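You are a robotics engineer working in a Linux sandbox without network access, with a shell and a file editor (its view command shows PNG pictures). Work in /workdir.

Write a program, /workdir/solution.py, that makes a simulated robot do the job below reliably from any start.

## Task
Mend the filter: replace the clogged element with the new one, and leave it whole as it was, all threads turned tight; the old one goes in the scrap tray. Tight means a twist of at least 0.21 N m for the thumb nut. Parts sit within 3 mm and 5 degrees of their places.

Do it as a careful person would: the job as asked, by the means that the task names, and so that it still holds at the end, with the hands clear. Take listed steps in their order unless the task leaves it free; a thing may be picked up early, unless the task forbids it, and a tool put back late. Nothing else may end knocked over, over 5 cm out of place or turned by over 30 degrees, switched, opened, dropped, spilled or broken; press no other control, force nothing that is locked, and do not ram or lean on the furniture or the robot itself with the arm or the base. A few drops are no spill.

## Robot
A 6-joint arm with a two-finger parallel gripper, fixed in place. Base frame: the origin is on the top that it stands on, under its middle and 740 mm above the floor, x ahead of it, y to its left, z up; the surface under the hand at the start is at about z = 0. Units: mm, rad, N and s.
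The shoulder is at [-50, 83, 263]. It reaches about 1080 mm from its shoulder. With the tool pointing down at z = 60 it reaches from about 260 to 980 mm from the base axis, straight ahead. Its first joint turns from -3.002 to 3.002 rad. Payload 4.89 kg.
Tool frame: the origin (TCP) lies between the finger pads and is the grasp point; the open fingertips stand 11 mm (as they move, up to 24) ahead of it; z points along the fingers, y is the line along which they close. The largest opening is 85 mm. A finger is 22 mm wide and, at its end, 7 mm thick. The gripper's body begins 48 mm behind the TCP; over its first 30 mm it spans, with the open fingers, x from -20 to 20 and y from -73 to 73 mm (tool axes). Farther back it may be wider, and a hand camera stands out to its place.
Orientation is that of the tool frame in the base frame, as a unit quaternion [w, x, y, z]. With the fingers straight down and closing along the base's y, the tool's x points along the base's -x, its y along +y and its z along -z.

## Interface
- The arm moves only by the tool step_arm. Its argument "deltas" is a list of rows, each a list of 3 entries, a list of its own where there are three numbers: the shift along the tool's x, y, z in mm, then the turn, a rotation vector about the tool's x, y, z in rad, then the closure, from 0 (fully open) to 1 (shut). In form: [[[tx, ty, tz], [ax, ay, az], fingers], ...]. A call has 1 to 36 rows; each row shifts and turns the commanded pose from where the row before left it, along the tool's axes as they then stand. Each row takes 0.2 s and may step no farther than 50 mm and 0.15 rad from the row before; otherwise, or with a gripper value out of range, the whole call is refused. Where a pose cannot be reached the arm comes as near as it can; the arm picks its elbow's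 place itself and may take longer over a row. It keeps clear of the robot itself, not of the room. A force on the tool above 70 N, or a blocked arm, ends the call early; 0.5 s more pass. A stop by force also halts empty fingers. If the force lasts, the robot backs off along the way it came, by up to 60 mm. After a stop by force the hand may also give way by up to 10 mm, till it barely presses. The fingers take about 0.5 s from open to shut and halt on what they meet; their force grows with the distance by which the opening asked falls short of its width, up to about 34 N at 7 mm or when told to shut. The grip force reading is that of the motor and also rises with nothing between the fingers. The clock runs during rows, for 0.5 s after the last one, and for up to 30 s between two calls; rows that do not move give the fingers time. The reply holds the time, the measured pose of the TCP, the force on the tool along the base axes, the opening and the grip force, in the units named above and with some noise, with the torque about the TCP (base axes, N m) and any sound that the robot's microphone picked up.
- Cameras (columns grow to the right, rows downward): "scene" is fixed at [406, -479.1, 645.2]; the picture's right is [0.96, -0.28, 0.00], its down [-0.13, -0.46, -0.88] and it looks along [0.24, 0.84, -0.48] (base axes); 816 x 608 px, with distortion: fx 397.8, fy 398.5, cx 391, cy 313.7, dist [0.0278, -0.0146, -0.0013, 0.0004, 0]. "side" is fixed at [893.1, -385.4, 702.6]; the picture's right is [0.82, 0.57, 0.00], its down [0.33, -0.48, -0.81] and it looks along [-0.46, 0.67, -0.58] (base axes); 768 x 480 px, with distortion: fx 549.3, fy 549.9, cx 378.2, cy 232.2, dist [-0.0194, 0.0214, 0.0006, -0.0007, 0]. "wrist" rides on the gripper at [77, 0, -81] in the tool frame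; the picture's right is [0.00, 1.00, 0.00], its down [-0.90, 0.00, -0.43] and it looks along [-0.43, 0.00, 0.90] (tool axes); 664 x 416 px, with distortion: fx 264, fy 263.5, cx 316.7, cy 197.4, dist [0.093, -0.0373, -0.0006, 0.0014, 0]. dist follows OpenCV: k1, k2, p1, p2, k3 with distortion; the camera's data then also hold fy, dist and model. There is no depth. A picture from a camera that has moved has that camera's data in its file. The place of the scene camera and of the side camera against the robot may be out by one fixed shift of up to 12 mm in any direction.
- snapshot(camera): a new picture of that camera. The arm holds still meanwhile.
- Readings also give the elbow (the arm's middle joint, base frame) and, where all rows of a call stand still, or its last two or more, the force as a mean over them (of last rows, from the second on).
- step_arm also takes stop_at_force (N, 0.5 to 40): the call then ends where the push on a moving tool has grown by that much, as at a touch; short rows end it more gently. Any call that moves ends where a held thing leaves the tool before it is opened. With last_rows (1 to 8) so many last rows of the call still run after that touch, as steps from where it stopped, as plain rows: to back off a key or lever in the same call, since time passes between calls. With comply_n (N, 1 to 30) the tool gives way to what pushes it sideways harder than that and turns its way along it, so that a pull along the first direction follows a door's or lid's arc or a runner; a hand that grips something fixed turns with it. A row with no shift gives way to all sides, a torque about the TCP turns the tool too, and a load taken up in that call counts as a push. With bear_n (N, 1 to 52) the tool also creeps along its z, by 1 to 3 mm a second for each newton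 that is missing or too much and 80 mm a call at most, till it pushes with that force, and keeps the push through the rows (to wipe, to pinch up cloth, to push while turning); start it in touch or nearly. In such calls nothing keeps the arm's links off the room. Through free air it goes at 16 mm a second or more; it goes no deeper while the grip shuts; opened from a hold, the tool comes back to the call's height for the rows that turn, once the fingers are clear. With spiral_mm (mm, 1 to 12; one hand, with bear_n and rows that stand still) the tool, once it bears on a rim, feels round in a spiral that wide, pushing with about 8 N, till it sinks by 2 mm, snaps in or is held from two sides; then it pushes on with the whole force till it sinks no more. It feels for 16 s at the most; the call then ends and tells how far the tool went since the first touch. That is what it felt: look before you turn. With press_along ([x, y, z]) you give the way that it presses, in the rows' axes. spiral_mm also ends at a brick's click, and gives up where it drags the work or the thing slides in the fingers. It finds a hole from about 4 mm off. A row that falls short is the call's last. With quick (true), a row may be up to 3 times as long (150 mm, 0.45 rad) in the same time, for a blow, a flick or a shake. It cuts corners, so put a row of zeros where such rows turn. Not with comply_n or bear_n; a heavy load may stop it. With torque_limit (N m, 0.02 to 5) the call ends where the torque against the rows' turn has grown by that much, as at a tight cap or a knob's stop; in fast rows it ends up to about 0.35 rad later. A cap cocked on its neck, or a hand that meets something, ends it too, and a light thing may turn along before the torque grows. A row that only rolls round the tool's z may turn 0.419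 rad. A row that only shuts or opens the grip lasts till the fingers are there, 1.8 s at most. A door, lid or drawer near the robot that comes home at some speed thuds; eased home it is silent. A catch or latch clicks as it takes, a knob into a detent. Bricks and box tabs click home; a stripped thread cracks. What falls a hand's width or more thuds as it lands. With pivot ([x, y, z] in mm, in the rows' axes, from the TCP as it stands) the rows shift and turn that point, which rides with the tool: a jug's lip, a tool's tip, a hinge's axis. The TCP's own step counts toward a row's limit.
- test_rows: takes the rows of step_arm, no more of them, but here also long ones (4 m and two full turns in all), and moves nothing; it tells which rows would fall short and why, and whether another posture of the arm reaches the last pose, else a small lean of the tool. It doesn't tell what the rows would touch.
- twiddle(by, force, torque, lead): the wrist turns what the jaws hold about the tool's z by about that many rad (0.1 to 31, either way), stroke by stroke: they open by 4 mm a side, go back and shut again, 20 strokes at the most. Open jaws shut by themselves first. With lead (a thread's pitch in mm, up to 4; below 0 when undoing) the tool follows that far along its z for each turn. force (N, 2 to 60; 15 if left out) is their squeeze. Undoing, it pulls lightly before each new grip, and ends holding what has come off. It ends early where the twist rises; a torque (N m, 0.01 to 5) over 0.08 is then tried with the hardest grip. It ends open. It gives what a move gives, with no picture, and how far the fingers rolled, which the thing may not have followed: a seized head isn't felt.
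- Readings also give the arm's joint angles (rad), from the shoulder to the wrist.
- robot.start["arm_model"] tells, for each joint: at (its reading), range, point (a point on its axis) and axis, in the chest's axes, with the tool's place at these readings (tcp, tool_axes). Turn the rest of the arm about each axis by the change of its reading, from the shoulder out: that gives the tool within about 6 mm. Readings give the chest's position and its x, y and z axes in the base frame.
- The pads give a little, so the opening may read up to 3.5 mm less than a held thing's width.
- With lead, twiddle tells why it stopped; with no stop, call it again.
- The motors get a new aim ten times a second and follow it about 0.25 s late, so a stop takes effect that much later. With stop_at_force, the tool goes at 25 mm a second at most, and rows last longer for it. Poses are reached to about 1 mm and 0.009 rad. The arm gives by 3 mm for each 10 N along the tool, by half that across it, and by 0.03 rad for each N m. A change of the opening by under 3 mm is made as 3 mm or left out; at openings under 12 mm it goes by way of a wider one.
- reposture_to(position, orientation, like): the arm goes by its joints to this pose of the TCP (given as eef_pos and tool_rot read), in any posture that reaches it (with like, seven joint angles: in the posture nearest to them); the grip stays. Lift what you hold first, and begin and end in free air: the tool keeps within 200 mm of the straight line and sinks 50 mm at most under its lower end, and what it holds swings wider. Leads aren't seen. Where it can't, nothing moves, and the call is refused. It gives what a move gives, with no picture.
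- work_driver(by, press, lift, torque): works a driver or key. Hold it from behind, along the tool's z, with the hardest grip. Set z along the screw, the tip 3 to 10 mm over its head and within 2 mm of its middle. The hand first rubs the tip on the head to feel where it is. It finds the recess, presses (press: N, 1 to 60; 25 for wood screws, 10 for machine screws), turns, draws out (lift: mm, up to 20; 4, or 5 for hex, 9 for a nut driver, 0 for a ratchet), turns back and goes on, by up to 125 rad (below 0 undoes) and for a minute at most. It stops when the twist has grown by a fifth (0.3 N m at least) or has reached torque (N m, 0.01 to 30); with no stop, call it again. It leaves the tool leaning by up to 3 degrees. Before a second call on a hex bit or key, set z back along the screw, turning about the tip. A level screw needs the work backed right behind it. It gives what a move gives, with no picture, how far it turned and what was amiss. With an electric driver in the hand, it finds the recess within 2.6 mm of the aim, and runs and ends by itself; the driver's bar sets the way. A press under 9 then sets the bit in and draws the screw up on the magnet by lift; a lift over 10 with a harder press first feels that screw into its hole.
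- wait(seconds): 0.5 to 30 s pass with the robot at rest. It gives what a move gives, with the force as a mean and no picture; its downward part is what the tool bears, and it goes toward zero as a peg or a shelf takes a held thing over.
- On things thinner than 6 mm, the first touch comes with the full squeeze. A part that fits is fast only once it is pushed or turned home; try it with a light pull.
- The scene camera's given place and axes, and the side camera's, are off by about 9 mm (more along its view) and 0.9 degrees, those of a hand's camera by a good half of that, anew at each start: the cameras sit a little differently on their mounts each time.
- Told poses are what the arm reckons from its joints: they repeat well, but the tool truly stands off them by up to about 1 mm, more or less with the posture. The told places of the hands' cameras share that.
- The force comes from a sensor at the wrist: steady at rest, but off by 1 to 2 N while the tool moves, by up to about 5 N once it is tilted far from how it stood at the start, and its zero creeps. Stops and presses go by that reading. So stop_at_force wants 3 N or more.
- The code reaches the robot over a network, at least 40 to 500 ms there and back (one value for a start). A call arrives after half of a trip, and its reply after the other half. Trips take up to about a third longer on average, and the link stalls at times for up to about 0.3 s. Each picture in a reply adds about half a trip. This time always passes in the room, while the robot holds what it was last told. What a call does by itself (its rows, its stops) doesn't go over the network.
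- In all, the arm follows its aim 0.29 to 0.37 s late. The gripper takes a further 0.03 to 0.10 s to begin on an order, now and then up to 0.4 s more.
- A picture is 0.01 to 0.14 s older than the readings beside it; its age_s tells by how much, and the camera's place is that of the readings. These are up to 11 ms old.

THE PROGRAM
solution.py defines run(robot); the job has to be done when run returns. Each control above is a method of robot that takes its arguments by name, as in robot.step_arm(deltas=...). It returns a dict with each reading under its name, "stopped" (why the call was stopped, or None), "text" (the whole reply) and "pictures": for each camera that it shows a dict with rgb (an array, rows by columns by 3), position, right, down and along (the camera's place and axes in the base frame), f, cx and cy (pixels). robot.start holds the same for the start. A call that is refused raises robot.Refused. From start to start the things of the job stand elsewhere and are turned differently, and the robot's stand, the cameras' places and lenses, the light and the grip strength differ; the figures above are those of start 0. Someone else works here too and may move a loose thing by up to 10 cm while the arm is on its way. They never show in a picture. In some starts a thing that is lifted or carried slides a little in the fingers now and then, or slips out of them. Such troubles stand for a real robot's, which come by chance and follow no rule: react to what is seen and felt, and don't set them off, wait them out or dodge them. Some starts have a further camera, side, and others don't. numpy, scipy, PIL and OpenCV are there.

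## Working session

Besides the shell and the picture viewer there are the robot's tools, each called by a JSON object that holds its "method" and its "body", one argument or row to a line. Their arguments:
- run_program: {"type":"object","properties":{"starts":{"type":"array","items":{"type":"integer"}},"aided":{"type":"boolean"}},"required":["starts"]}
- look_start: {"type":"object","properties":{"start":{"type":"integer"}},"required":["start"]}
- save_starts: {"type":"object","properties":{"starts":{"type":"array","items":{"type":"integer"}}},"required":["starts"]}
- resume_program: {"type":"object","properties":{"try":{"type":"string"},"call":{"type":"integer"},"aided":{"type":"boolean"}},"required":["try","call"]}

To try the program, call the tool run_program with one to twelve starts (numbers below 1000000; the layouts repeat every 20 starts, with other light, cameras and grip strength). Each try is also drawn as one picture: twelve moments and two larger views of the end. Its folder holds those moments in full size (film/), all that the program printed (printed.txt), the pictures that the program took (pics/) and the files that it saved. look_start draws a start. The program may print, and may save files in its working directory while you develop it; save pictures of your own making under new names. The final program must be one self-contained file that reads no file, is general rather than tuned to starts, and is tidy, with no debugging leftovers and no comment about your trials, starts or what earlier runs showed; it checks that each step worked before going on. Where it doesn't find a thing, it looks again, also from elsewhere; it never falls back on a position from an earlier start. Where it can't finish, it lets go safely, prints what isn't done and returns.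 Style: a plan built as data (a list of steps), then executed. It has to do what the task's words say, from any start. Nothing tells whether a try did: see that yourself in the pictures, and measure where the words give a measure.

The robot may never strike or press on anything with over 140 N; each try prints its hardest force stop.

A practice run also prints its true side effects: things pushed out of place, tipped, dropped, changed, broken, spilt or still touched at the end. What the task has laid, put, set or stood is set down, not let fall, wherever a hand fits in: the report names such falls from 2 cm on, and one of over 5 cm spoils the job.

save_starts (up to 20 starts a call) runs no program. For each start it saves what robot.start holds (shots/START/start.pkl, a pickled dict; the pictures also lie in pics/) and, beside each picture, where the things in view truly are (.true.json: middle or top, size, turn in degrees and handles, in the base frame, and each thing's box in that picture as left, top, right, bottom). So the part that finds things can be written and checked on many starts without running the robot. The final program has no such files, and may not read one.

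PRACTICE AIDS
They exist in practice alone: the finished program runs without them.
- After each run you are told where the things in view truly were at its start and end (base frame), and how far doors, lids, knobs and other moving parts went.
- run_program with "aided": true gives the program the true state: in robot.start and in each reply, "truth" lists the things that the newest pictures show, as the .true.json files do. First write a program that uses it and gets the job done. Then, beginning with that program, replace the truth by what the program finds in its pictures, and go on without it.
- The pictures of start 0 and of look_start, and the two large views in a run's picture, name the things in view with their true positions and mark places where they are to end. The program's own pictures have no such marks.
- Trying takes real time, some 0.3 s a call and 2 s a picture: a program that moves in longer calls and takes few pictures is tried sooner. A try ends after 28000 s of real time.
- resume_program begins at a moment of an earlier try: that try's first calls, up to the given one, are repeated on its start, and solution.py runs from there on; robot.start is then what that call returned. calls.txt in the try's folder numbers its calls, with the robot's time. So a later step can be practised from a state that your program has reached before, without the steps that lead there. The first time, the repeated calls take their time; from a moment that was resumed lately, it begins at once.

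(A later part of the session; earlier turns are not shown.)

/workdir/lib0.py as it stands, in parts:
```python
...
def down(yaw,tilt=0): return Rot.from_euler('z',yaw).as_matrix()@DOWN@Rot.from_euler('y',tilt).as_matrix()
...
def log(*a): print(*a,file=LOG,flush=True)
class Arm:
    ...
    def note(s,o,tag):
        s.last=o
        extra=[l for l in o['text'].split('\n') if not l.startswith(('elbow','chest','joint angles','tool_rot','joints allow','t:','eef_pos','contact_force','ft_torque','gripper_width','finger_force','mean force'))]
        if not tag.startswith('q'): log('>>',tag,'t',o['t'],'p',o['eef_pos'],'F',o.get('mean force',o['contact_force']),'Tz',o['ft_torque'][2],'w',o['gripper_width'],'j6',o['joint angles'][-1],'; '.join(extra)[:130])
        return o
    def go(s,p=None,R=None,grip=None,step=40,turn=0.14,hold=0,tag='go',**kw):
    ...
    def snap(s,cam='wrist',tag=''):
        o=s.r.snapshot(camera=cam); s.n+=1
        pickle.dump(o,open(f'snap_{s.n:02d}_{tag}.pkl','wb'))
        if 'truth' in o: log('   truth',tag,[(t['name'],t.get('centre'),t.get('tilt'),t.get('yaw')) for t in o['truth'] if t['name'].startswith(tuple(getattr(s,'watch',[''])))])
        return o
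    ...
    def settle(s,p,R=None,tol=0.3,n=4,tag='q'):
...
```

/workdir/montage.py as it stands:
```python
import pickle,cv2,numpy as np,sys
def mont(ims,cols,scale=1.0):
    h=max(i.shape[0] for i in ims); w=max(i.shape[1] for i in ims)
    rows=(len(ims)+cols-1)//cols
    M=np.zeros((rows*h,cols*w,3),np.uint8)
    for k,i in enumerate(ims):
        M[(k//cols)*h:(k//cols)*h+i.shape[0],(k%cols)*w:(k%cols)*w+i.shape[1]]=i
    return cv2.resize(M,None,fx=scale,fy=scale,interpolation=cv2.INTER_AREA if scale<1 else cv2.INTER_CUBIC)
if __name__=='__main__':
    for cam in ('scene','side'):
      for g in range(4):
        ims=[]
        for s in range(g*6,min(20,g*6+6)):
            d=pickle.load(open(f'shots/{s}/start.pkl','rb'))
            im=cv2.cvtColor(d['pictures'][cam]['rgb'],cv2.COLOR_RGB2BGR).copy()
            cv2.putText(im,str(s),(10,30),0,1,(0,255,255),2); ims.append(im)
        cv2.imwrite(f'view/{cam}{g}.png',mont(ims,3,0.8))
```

View /workdir/view/a.png

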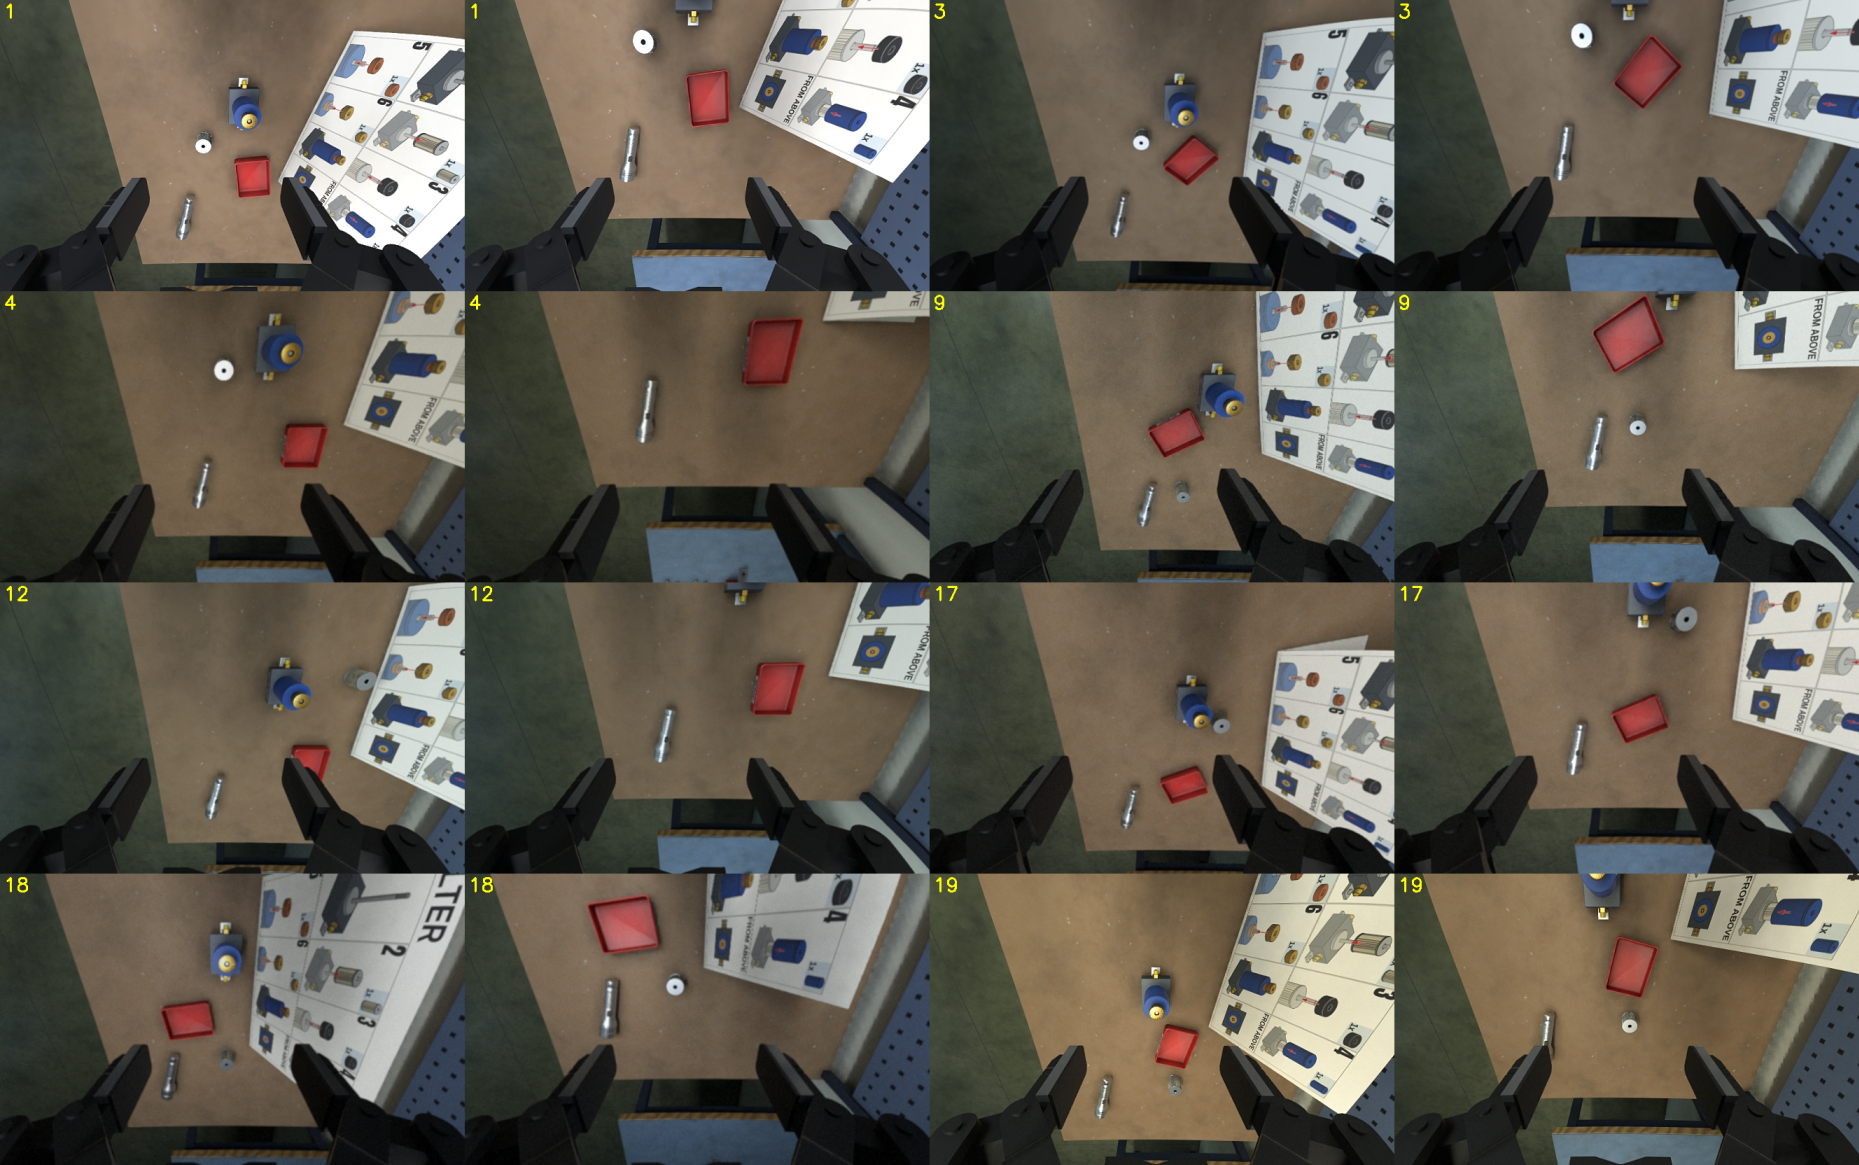

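```bash
cd /workdir
cat > vis0.py <<'E'
import numpy as np, cv2, pickle, glob
from scipy.spatial.transform import Rotation as Rot
class View:
    def __init__(s,o,mount=np.zeros(6)):
        p=o['pictures']['wrist']; s.p=p; s.o=o; s.rgb=p['rgb'].astype(np.float32); s.place(mount)
    def place(s,mount):
        p=s.p; A=np.array([p['right'],p['down'],p['along']]).T
        s.pos=np.array(p['position'])+A@mount[:3]; s.A=A@Rot.from_rotvec(mount[3:]).as_matrix()
    def project(s,P):
        p=s.p; q=(np.asarray(P)-s.pos)@s.A; x=q[...,0]/q[...,2]; y=q[...,1]/q[...,2]
        k1,k2,p1,p2,k3=p['dist']; r2=x*x+y*y; g=1+r2*(k1+r2*(k2+r2*k3))
        return np.stack([p['cx']+p['f']*(x*g+2*p1*x*y+p2*(r2+2*x*x)),p['cy']+p['fy']*(y*g+p1*(r2+2*y*y)+2*p2*x*y)],-1)
    def sample(s,P,img=None,interp=cv2.INTER_CUBIC):
        return cv2.remap(s.rgb if img is None else img,s.project(P).astype(np.float32),None,interp)
    def rect(s,c,z,half,res):
        a=np.arange(-half,half+res/2,res); X,Y=np.meshgrid(c[0]+a,c[1]+a,indexing='ij')
        return s.sample(np.stack([X,Y,np.full_like(X,z)],-1))
def load(run,k): return pickle.load(open(glob.glob(f'runs/{run}/snap_{k:02d}_*')[0],'rb'))
E
python3 - <<'E'
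from vis0 import *
from montage import mont
ims=[]
for s in (1,3,4,12,18,19):
    r=f'008_start{s}'
    for k,name,z in ((3,'thumb nut',137.5),(4,'thumb nut',137.5),(6,'thumb nut',137.5),(10,'thumb nut',137.5),(11,'thumb nut',137.5),(12,'new element',50)):
        o=load(r,k); c=[t for t in o['truth'] if t['name']==name][0]['centre']
        ims.append(np.clip(View(o).rect(c,z,32,0.25),0,255).astype(np.uint8)[...,::-1])
cv2.imwrite('view/a.png',mont(ims,6,0.9))
E
```

```text
(no output)
```

View /workdir/view/a.png

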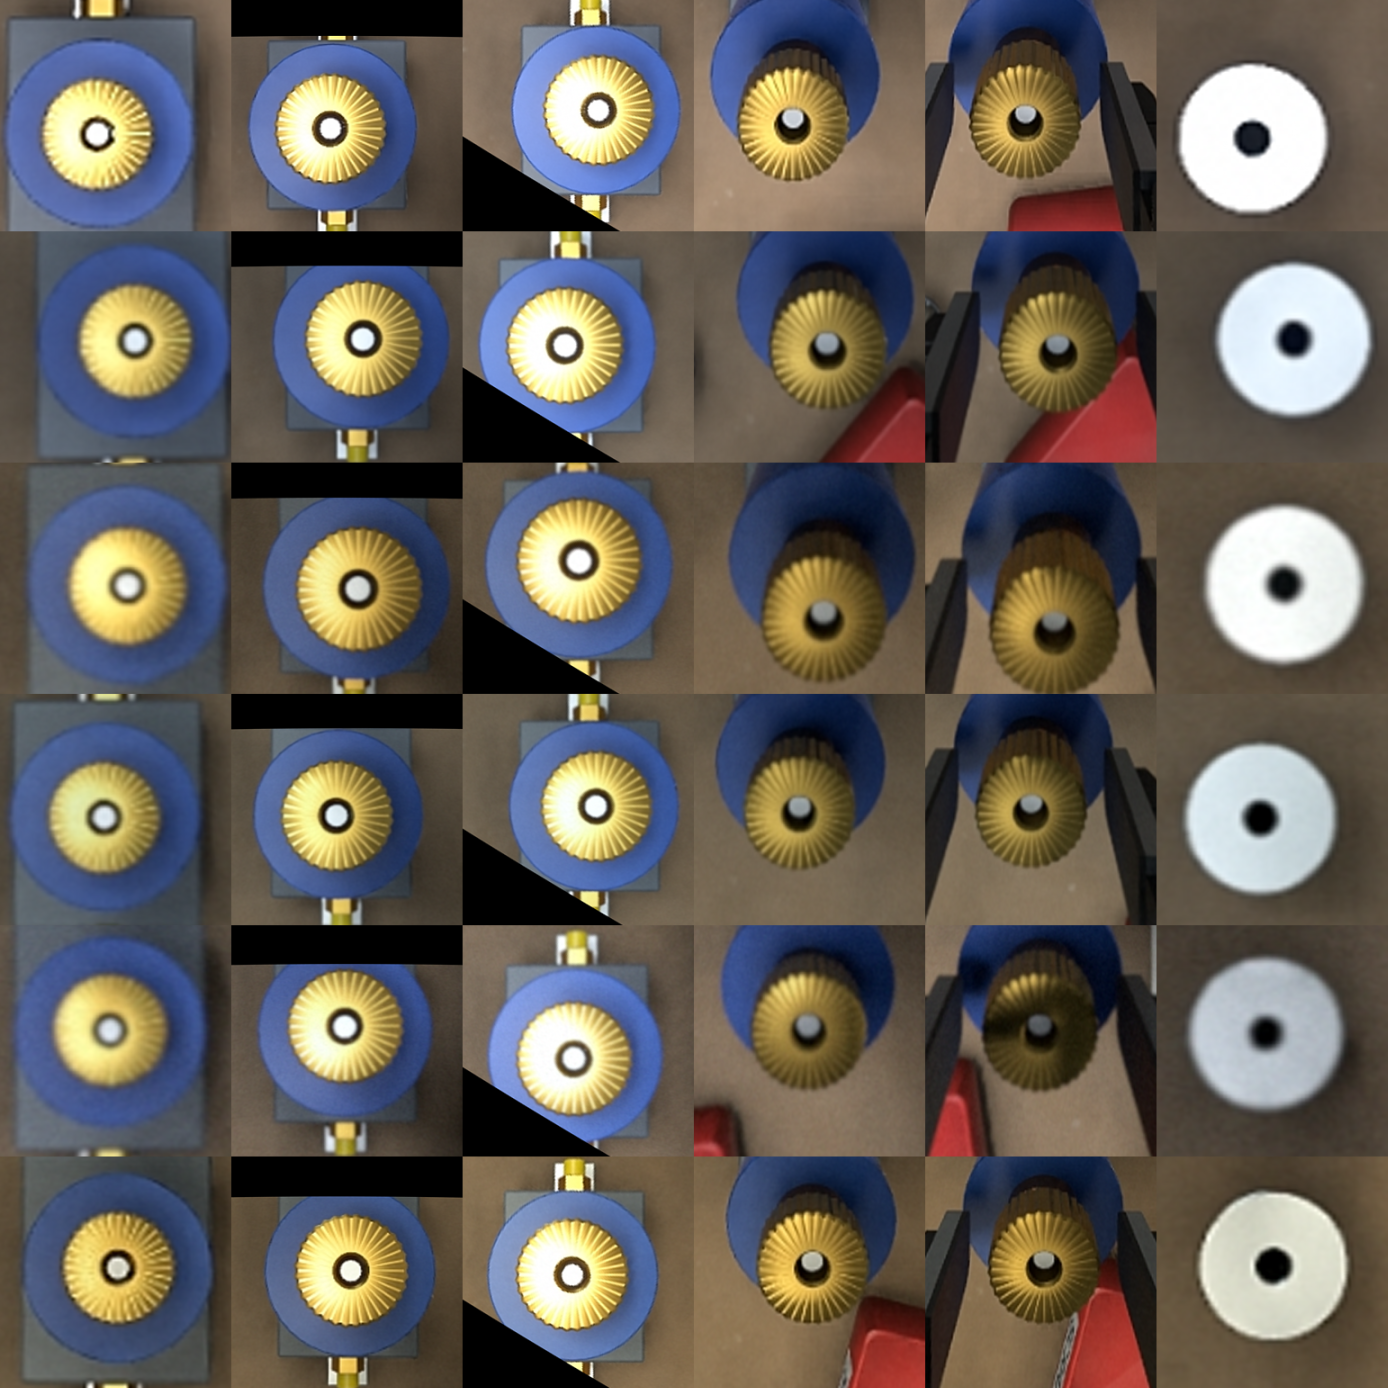

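```bash
cd /workdir; cat >> vis0.py <<'E'
from scipy.optimize import least_squares
from scipy import ndimage
def ring_response(img,res,radius,width):
    """How well the edges round each pixel follow a circle of this radius (about 1 for a whole circle)."""
    gx=cv2.Sobel(img,cv2.CV_32F,0,1)/8; gy=cv2.Sobel(img,cv2.CV_32F,1,0)/8
    a=(gx*gx-gy*gy).sum(-1); b=(2*gx*gy).sum(-1); m=(gx*gx+gy*gy).sum(-1)
    k=int(2*round(2.0/res)+1)
    norm=cv2.dilate(m,np.ones((k,k),np.uint8))*0.5+m*0.5+(2.0*res)**2
    n=int(np.ceil((radius+3*width)/res)); i,j=np.mgrid[-n:n+1,-n:n+1]*res
    w=np.exp(-0.5*((np.hypot(i,j)-radius)/width)**2); w/=w.sum(); t=2*np.arctan2(j,i)
    f=lambda x,k: cv2.filter2D(x,-1,k.astype(np.float32),borderType=cv2.BORDER_CONSTANT)
    return f(a/norm,w*np.cos(t))+f(b/norm,w*np.sin(t))
def edge_circle(v,c,z,radius,band,n=90):
    th=np.arange(n)*2*np.pi/n; d=np.stack([np.cos(th),np.sin(th)],-1)
    px=np.linalg.norm(v.pos-[*c,z])/v.p['f']; step=px/4
    r=np.arange(radius-band-px,radius+band+px,step)
    P=np.concatenate([c+d[:,None]*r[None,:,None],np.full((n,len(r),1),z)],-1)
    I=ndimage.gaussian_filter1d(v.sample(P),2.5,axis=1,order=1,mode='nearest')*4
    G=np.sqrt((I**2).sum(-1)); k=G[:,3:-3].argmax(1)+3; ii=np.arange(n)
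    g0,g1,g2=G[ii,k-1],G[ii,k],G[ii,k+1]
    ok=(g1>=g0)&(g1>=g2)&(g1>2.0)
    rr=r[k]+step*0.5*(g0-g2)/np.minimum(g0-2*g1+g2,-1e-6)*ok
    A=np.c_[d,np.ones(n)]; x=np.array([0,0,np.median(rr)])
    for sc in (3,2,1,1,.6,.6,.6):
        e=rr-A@x; w=ok/(1+(e/(sc*px))**2)**2+1e-9
        x=np.linalg.lstsq(A*np.sqrt(w)[:,None],rr*np.sqrt(w),rcond=None)[0]
    e=rr-A@x
    return c+x[:2],x[2],np.mean(ok&(abs(e)<max(0.8*px,0.5)))
def fit(v,c,z,R,rh,search=10):
    res=0.5; half=search+R+4
    img=v.rect(c,z,half,res); px=np.linalg.norm(v.pos-[*c,z])/v.p['f']
    img=cv2.GaussianBlur(img,(0,0),max(0.8,0.5*px/res))
    S=ring_response(img,res,R,0.8)+0.5*ring_response(img,res,rh,0.7)
    n=S.shape[0]//2; m=int(search/res); W=S[n-m:n+m+1,n-m:n+m+1]
    i,j=np.unravel_index(W.argmax(),W.shape); c=np.array(c,float)+(np.array([i,j])-m)*res
    for it in range(2): c,r,q=edge_circle(v,c,z,R,2.0)
    ch,r2,q2=edge_circle(v,c,z,rh,1.0)
    return c,r,q,ch,r2,q2,W.max()
E
python3 - <<'E'
from vis0 import *
np.set_printoptions(precision=2,suppress=True,linewidth=200)
for s in (1,3,4,9,12,17,18,19):
    r=f'008_start{s}'; V=[View(load(r,k)) for k in range(3,12)]
    c0=np.array([t for t in V[0].o['truth'] if t['name']=='thumb nut'][0]['centre'][:2]); z=137.5
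    m=np.zeros(6); c=c0
    for it in range(2):
        F=[]
        for v in V: v.place(m); F.append(fit(v,c,z,15.6,5.3,search=10 if it==0 else 2))
        uv=[v.project([*f[0],z]) for v,f in zip(V,F)]
        def res(x):
            out=[]
            for v,u in zip(V,uv): v.place(x[:6]); out+=list((v.project([*x[6:],z])-u)/0.3)
            return np.r_[out,x[:3]/5,x[3:6]/0.008]
        x=least_squares(res,np.r_[m,c],x_scale=[1,1,1,.005,.005,.005,1,1]).x; m=x[:6]; c=x[6:]
    e=res(x)[:-6]*0.3
    print(s,'axis err',c-c0,'mount',m[:3],np.degrees(m[3:]),'res px',np.abs(e).max().round(2),'r',np.array([f[1] for f in F]),'q',min(f[2] for f in F).round(2),'hole d',np.mean([np.linalg.norm(f[3]-f[0]) for f in F[:7]]).round(2),np.mean([f[4] for f in F]).round(2))
    o=load(r,12); t=np.array([t for t in o['truth'] if t['name']=='new element'][0]['centre'][:2]); f=fit(View(o,m),t,50,21,5)
    print('    elem',f[0]-t,f[3]-t,np.array([f[1],f[2],f[4],f[5],f[6]]))
E
```

```text
1 axis err [-0.39  0.23] mount [ 3.99 -1.41 -3.6 ] [ 0.6   0.34 -0.06] res px 0.33 r [15.03 15.19 15.29 15.27 15.18 15.35 15.32 15.74 15.8 ] q 0.76 hole d 0.36 5.08
    elem [0.06 0.22] [0.12 0.14] [20.58  1.    5.05  1.    0.93]
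3 axis err [-0.16  0.97] mount [-2.82  0.42  4.92] [ 0.24 -0.51  0.11] res px 1.01 r [15.04 15.16 15.24 14.97 15.26 15.38 15.3  15.52 15.65] q 0.54 hole d 0.3 5.04
    elem [-0.91  0.85] [-0.93  0.93] [20.68  1.    4.77  1.    1.08]
4 axis err [-0.59  0.99] mount [-2.8  -3.77 -1.66] [-0.32  0.07 -0.01] res px 1.01 r [15.79 16.96 16.89 16.71 17.   16.86 16.96 15.27 16.15] q 0.54 hole d 0.38 5.54
    elem [-0.54  0.88] [-0.55  0.89] [21.54  1.    4.8   1.    1.15]
9 axis err [-0.52 -0.6 ] mount [ 1.33 -2.45  0.65] [-0.09  0.12  0.33] res px 0.52 r [15.01 15.26 15.26 15.25 15.27 15.41 15.25 15.54 15.68] q 0.71 hole d 0.41 5.04
    elem [-0.81 -0.61] [-0.78 -0.52] [20.63  1.    4.87  1.    1.02]
12 axis err [-0.73  0.98] mount [ 3.4  -1.08 -2.06] [ 0.25  0.14 -0.02] res px 0.82 r [15.03 15.24 15.02 15.18 15.18 15.46 15.23 15.5  15.67] q 0.64 hole d 0.32 5.02
    elem [-0.76  0.96] [-0.85  0.87] [20.7   1.    4.77  1.    1.08]
17 axis err [-0.2  -0.97] mount [4.69 1.78 5.13] [ 0.01  0.51 -0.07] res px 0.84 r [15.   15.29 14.94 14.91 15.27 15.37 15.23 15.56 15.59] q 0.7 hole d 0.27 5.0
    elem [-0.23 -0.74] [-0.29 -0.72] [20.77  1.    4.68  1.    1.09]
18 axis err [0.5  0.67] mount [0.13 4.1  4.37] [0.44 0.36 0.11] res px 0.64 r [15.09 15.24 14.92 15.03 15.17 15.47 15.19 15.55 15.58] q 0.71 hole d 0.32 4.89
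    elem [1.01 0.68] [1.01 0.62] [20.8   1.    4.48  1.    1.15]
19 axis err [0.46 0.11] mount [-1.53  0.77 -0.17] [-0.22  0.22 -0.14] res px 0.53 r [15.08 15.24 15.02 14.95 15.17 15.34 15.23 15.36 15.61] q 0.61 hole d 0.29 5.09
    elem [ 0.18 -0.26] [ 0.19 -0.26] [20.51  1.    4.97  1.    0.89]
```

```bash
cd /workdir; cat > cal_test.py <<'E'
from vis0 import *
np.set_printoptions(precision=2,suppress=True,linewidth=200)
for mode in (0,1,0.5):
  print('hole weight',mode)
  for s in (1,3,4,9,12,17,18,19):
    r=f'008_start{s}'; VV=[View(load(r,k)) for k in range(3,12)]
    c0=np.array([t for t in VV[0].o['truth'] if t['name']=='thumb nut'][0]['centre'][:2]); z=137.5
    m=np.zeros(6); c=c0
    for it in range(3):
        V=VV[:7] if it==0 else VV
        F=[]
        for v in V: v.place(m); F.append(fit(v,c,z,15.3,5.1,search=(10,4,2)[it]))
        uv=[v.project([*(f[0]*(1-mode)+mode*f[3]),z]) for v,f in zip(V,F)]
        ang=[f[1]/(v.pos[2]-z) for v,f in zip(V,F)]
        def res(x):
            out=[];rad=[]
            for v,u,a in zip(V,uv,ang): v.place(x[:6]); out+=list((v.project([*x[6:],z])-u)/0.3); rad.append((a*(v.pos[2]-z)-15.2)/0.4)
            return np.r_[out,rad[:7],x[:3]/5,x[3:6]/0.008]
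        x=least_squares(res,np.r_[m,c],x_scale=[1,1,1,.005,.005,.005,1,1]).x; m=x[:6]; c=x[6:]
    e=res(x)[:18].reshape(9,2)*0.3
    o=load(r,12); t=np.array([t for t in o['truth'] if t['name']=='new element'][0]['centre'][:2]); f=fit(View(o,m),t,50,21,5)
    print(s,'axis',c-c0,'elem',f[0]-t,'r %.1f'%f[1],'mount',m[:3],np.degrees(m[3:]),'res',np.linalg.norm(e,axis=1),'r',np.array([f[1] for f in F])[[1,-1]])
E
python3 cal_test.py
```

```text
hole weight 0
1 axis [-0.39  0.16] elem [0.07 0.11] r 20.6 mount [ 4.2  -1.39 -3.58] [0.6  0.24 0.03] res [0.03 0.59 0.49 0.15 0.21 0.27 0.37 0.27 0.18] r [14.94 15.79]
3 axis [-0.16  0.94] elem [-0.87  0.83] r 20.7 mount [-2.78  0.46  4.86] [ 0.23 -0.53  0.12] res [0.19 0.21 0.19 1.03 0.51 0.47 1.11 0.78 0.58] r [15.15 15.63]
4 axis [-0.6   0.81] elem [-0.86  0.61] r 20.7 mount [-2.29 -8.42  9.61] [-0.16 -0.12  0.12] res [0.14 0.34 0.23 0.6  0.33 0.83 0.04 0.46 0.29] r [15.27 15.63]
9 axis [-0.51 -0.6 ] elem [-0.8  -0.61] r 20.6 mount [ 1.32 -2.43  0.62] [-0.1   0.12  0.33] res [0.14 0.45 0.11 0.57 0.65 0.57 0.42 0.4  0.29] r [15.25 15.7 ]
12 axis [-0.73  0.97] elem [-0.75  0.94] r 20.7 mount [ 3.41 -1.08 -2.05] [0.25 0.12 0.01] res [0.13 0.26 0.08 0.11 0.3  0.89 0.62 0.37 0.3 ] r [15.21 15.67]
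17 axis [-0.21 -0.97] elem [-0.24 -0.74] r 20.8 mount [4.69 1.79 5.13] [ 0.01  0.51 -0.07] res [0.02 0.64 0.75 0.88 0.23 0.57 0.35 0.2  0.11] r [15.29 15.6 ]
18 axis [0.51 0.66] elem [1.02 0.66] r 20.8 mount [0.14 4.1  4.35] [0.44 0.35 0.13] res [0.21 0.12 0.62 0.26 0.14 0.57 0.66 0.53 0.41] r [15.2  15.58]
19 axis [0.46 0.06] elem [ 0.14 -0.35] r 20.5 mount [-1.45  0.8  -0.12] [-0.21  0.16 -0.09] res [0.2  0.79 0.74 0.4  0.44 0.4  0.62 0.51 0.41] r [15.24 15.62]
hole weight 1
1 axis [-0.35 -0.18] elem [ 0.13 -0.24] r 20.5 mount [ 4.19 -1.72 -2.91] [0.58 0.11 0.17] res [0.06 0.12 0.11 0.03 0.27 0.14 0.14 0.39 0.26] r [15.05 15.67]
3 axis [-0.14  0.65] elem [-0.82  0.9 ] r 20.6 mount [-2.82  0.02  5.46] [ 0.2  -0.53  0.18] res [0.06 0.25 0.27 0.27 0.25 0.59 0.83 0.17 0.07] r [15.06 15.51]
4 axis [-0.52  0.55] elem [-0.61  0.32] r 20.7 mount [-2.02 -8.8   9.99] [-0.24 -0.34  0.34] res [0.12 0.1  0.36 0.17 0.21 0.44 0.44 0.37 0.21] r [15.2  15.58]
9 axis [-0.42 -1.02] elem [-0.72 -0.86] r 20.6 mount [ 1.44 -2.79  1.15] [-0.13 -0.03  0.49] res [0.04 0.3  0.13 0.4  0.3  0.18 0.57 0.09 0.02] r [15.2 15.6]
12 axis [-0.66  0.67] elem [-0.59  0.87] r 20.7 mount [ 3.35 -1.44 -1.65] [0.19 0.1  0.06] res [0.03 0.22 0.35 0.09 0.2  0.26 0.49 0.19 0.11] r [15.18 15.6 ]
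17 axis [-0.13 -1.23] elem [-0.01 -1.03] r 20.7 mount [4.86 1.33 5.43] [-0.08  0.35  0.07] res [0.06 0.2  0.52 0.42 0.23 0.17 0.07 0.31 0.25] r [15.23 15.51]
18 axis [0.61 0.4 ] elem [0.91 0.73] r 20.8 mount [0.01 4.19 3.98] [0.44 0.26 0.38] res [0.12 0.36 0.94 0.08 0.57 0.41 0.62 0.54 0.35] r [15.31 15.64]
19 axis [ 0.5  -0.15] elem [ 0.28 -0.14] r 20.5 mount [-1.59  0.33  0.21] [-0.28  0.23 -0.09] res [0.07 0.34 0.41 0.14 0.26 0.2  0.43 0.09 0.03] r [15.18 15.55]
hole weight 0.5
1 axis [-0.36  0.  ] elem [ 0.11 -0.06] r 20.6 mount [ 4.16 -1.56 -3.25] [0.59 0.19 0.08] res [0.03 0.21 0.24 0.06 0.24 0.15 0.22 0.31 0.21] r [15.01 15.73]
3 axis [-0.15  0.78] elem [-0.88  0.83] r 20.7 mount [-2.79  0.26  5.22] [ 0.23 -0.54  0.16] res [0.08 0.21 0.27 0.58 0.38 0.47 0.98 0.48 0.32] r [15.11 15.56]
4 axis [-0.56  0.66] elem [-0.73  0.44] r 20.7 mount [-2.14 -8.61  9.81] [-0.2  -0.25  0.24] res [0.13 0.23 0.2  0.31 0.3  0.45 0.22 0.4  0.24] r [15.23 15.6 ]
9 axis [-0.47 -0.81] elem [-0.76 -0.73] r 20.6 mount [ 1.38 -2.62  0.9 ] [-0.11  0.04  0.41] res [0.08 0.34 0.16 0.45 0.46 0.24 0.46 0.24 0.15] r [15.23 15.63]
12 axis [-0.69  0.82] elem [-0.68  0.94] r 20.7 mount [ 3.36 -1.27 -1.84] [0.22 0.13 0.02] res [0.03 0.03 0.17 0.14 0.21 0.52 0.54 0.17 0.11] r [15.21 15.63]
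17 axis [-0.17 -1.1 ] elem [-0.12 -0.9 ] r 20.8 mount [4.78 1.55 5.27] [-0.04  0.43 -0.  ] res [0.02 0.43 0.61 0.64 0.07 0.32 0.2  0.23 0.16] r [15.26 15.57]
18 axis [0.56 0.53] elem [0.97 0.7 ] r 20.8 mount [0.07 4.14 4.17] [0.44 0.31 0.25] res [0.16 0.18 0.75 0.11 0.34 0.46 0.64 0.47 0.33] r [15.27 15.6 ]
19 axis [ 0.47 -0.03] elem [ 0.19 -0.22] r 20.5 mount [-1.56  0.59  0.08] [-0.24  0.22 -0.11] res [0.14 0.49 0.62 0.16 0.42 0.17 0.55 0.28 0.22] r [15.22 15.58]
```

```bash
cd /workdir
cat > col_test.py <<'E'
from vis0 import *
from montage import mont
np.set_printoptions(precision=2,suppress=True,linewidth=200)
def tint(rgb):
    l=np.log(cv2.GaussianBlur(rgb,(0,0),0.8)+6)
    return np.dstack([l[...,0]-l[...,1],l[...,2]-l[...,1],l[...,1]])
ims=[]
for s in (1,3,4,9,12,17,18,19):
    r=f'008_start{s}'; ref=None
    for k in (1,2,13):
        v=View(load(r,k)); T=tint(v.rgb)
        mid=T[:240,200:460].reshape(-1,3); br=mid[(mid[:,0]-mid[:,1]>0.15)&(mid[:,0]<0.5)]
        t=np.median(br,0); D=T-t
        m=(np.hypot(D[...,0],D[...,1])<0.09)&(D[...,2]>-1.0)&(D[...,2]<0.6)
        def at(name,z,dx):
            c=[t for t in v.o['truth'] if t['name']==name]
            if not c: return ''
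            c=c[0].get('centre',c[0].get('top')); u=v.project([c[0]+dx,c[1],z]).round().astype(int)
            return D[u[1],u[0]] if 0<=u[1]<416 and 0<=u[0]<664 else ''
        if k!=2: print(s,k,t,'nut',at('thumb nut',138,10),'elem',at('new element',50,12),'tray',at('scrap tray',4,0),'hous',at('filter housing',80,-29))
        im=v.p['rgb'][...,::-1].copy(); im[m]=im[m]//2+np.array([0,110,0],np.uint8)
        if k!=2: ims.append(im)
cv2.imwrite('view/a.png',mont(ims,4,0.6))
E
python3 col_test.py
```

```text
1 1 [ 0.15 -0.17  4.73] nut [ 0.02 -0.42  0.38] elem [-0.15  0.17  0.79] tray [ 0.87  0.16 -0.35] hous [-0.27  0.4  -0.57]
1 13 [ 0.15 -0.17  4.66] nut  elem  tray [ 0.54  0.18 -0.22] hous 
3 1 [ 0.11 -0.15  4.55] nut [ 0.01 -0.31  0.65] elem [-0.15  0.18  0.96] tray [ 0.94  0.14 -0.47] hous [-0.41  0.65 -0.67]
3 13 [ 0.11 -0.15  4.63] nut  elem  tray [ 0.61  0.18 -0.29] hous 
4 1 [ 0.15 -0.24  4.49] nut [ 0.04 -0.51  0.39] elem [-0.17  0.23  1.03] tray [ 0.88  0.15 -0.45] hous [-0.27  0.43 -0.44]
4 13 [ 0.16 -0.24  4.52] nut  elem  tray [ 0.57  0.19 -0.23] hous [0.01 0.   0.11]
9 1 [ 0.12 -0.19  4.65] nut [ 0.05 -0.47  0.  ] elem [-0.19  0.22  0.27] tray [ 0.7   0.18 -0.34] hous [-0.34  0.63 -0.63]
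9 13 [ 0.12 -0.19  4.62] nut  elem [-0.19  0.24  0.68] tray [ 0.51  0.19 -0.01] hous 
12 1 [ 0.11 -0.2   4.59] nut [ 0.05 -0.48  0.09] elem [-0.19  0.21  0.35] tray [ 0.9   0.15 -0.38] hous [-0.24  0.36 -0.41]
12 13 [ 0.12 -0.2   4.46] nut  elem  tray [ 0.58  0.17 -0.19] hous [ 0.01 -0.01  0.11]
17 1 [ 0.15 -0.21  4.62] nut [ 0.03 -0.31 -0.19] elem [-0.16  0.2   0.27] tray [ 0.95  0.17 -0.49] hous [-0.4   0.71 -0.92]
17 13 [ 0.16 -0.2   4.54] nut  elem  tray [ 0.55  0.18 -0.05] hous 
18 1 [ 0.14 -0.17  4.61] nut [ 0.   -0.3   0.25] elem [-0.18  0.22  0.02] tray [ 0.82  0.17 -0.41] hous [-0.35  0.62 -0.59]
18 13 [ 0.14 -0.17  4.48] nut  elem [-0.2   0.23  0.16] tray [ 0.51  0.2  -0.17] hous 
19 1 [ 0.18 -0.3   4.76] nut [ 0.02 -0.47  0.26] elem [-0.15  0.19  0.14] tray [ 0.67  0.18 -0.18] hous [-0.53  0.82 -0.59]
19 13 [ 0.18 -0.3   4.7 ] nut  elem [-0.18  0.22  0.85] tray [ 0.55  0.18 -0.23] hous 
```

View /workdir/view/a.png

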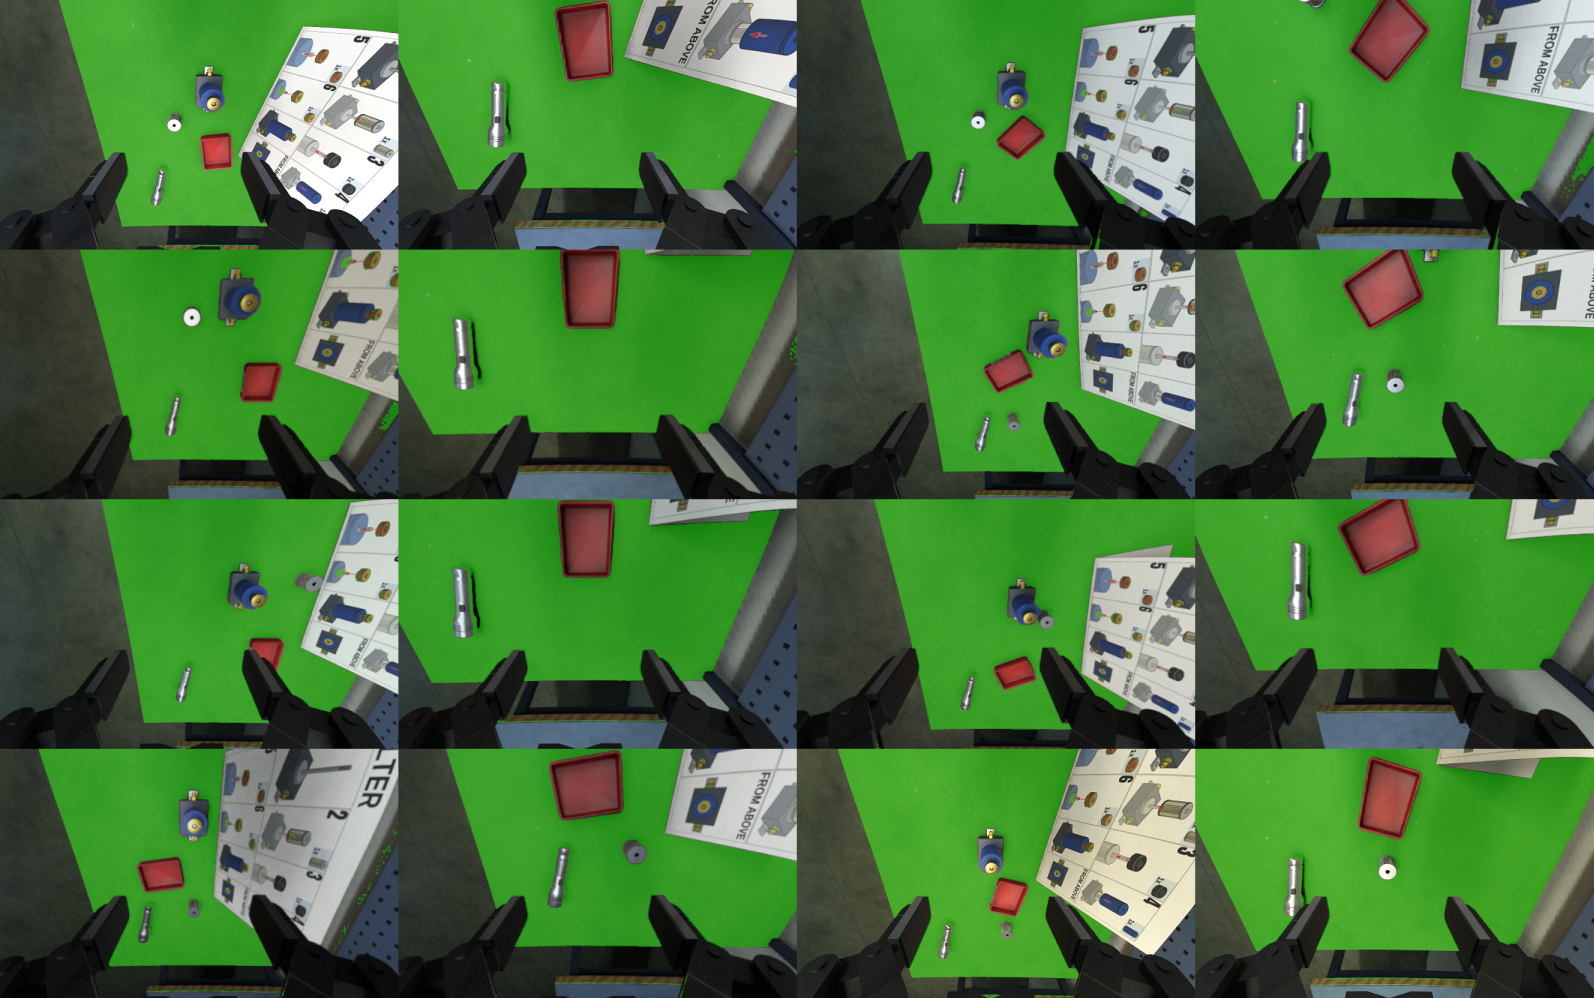

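```bash
cd /workdir; grep -E " (626\.8|684\.2|741\.5|558\.6) s" runs/006_start0/calls.txt; grep -E " (907\.5|915\.9) s" runs/007_start0/calls.txt
cat lib0.py > solution.py; cat >> solution.py <<'E'
def run(robot):
    a=Arm(robot); a.R=down(0); a.grip=1; a.watch=['new','magnet','filter','seal']
    c=np.array([500.4,189.7])
    still=[[[0,0,0],[0,0,0],1.0]]
    def spiral():
        o=a.note(robot.step_arm(deltas=still*3,bear_n=6,spiral_mm=4),'spiral'); log('   ',o['text'].split('chest axes')[1][55:]); a.p=np.array(o['eef_pos']); a.snap(tag='sp')
    spiral()
    for off in [(0,3),(-2.5,-1)]:
        a.go([*c,165],step=5); a.go([*(c+off),165]); a.settle([*(c+off),165]); a.go([*(c+off),150],step=3,stop_at_force=4); spiral()
E
```

```text
159 558.6 s step_arm
201 626.8 s step_arm
238 684.2 s step_arm
276 741.5 s step_arm
356 907.5 s step_arm
361 915.9 s step_arm
```

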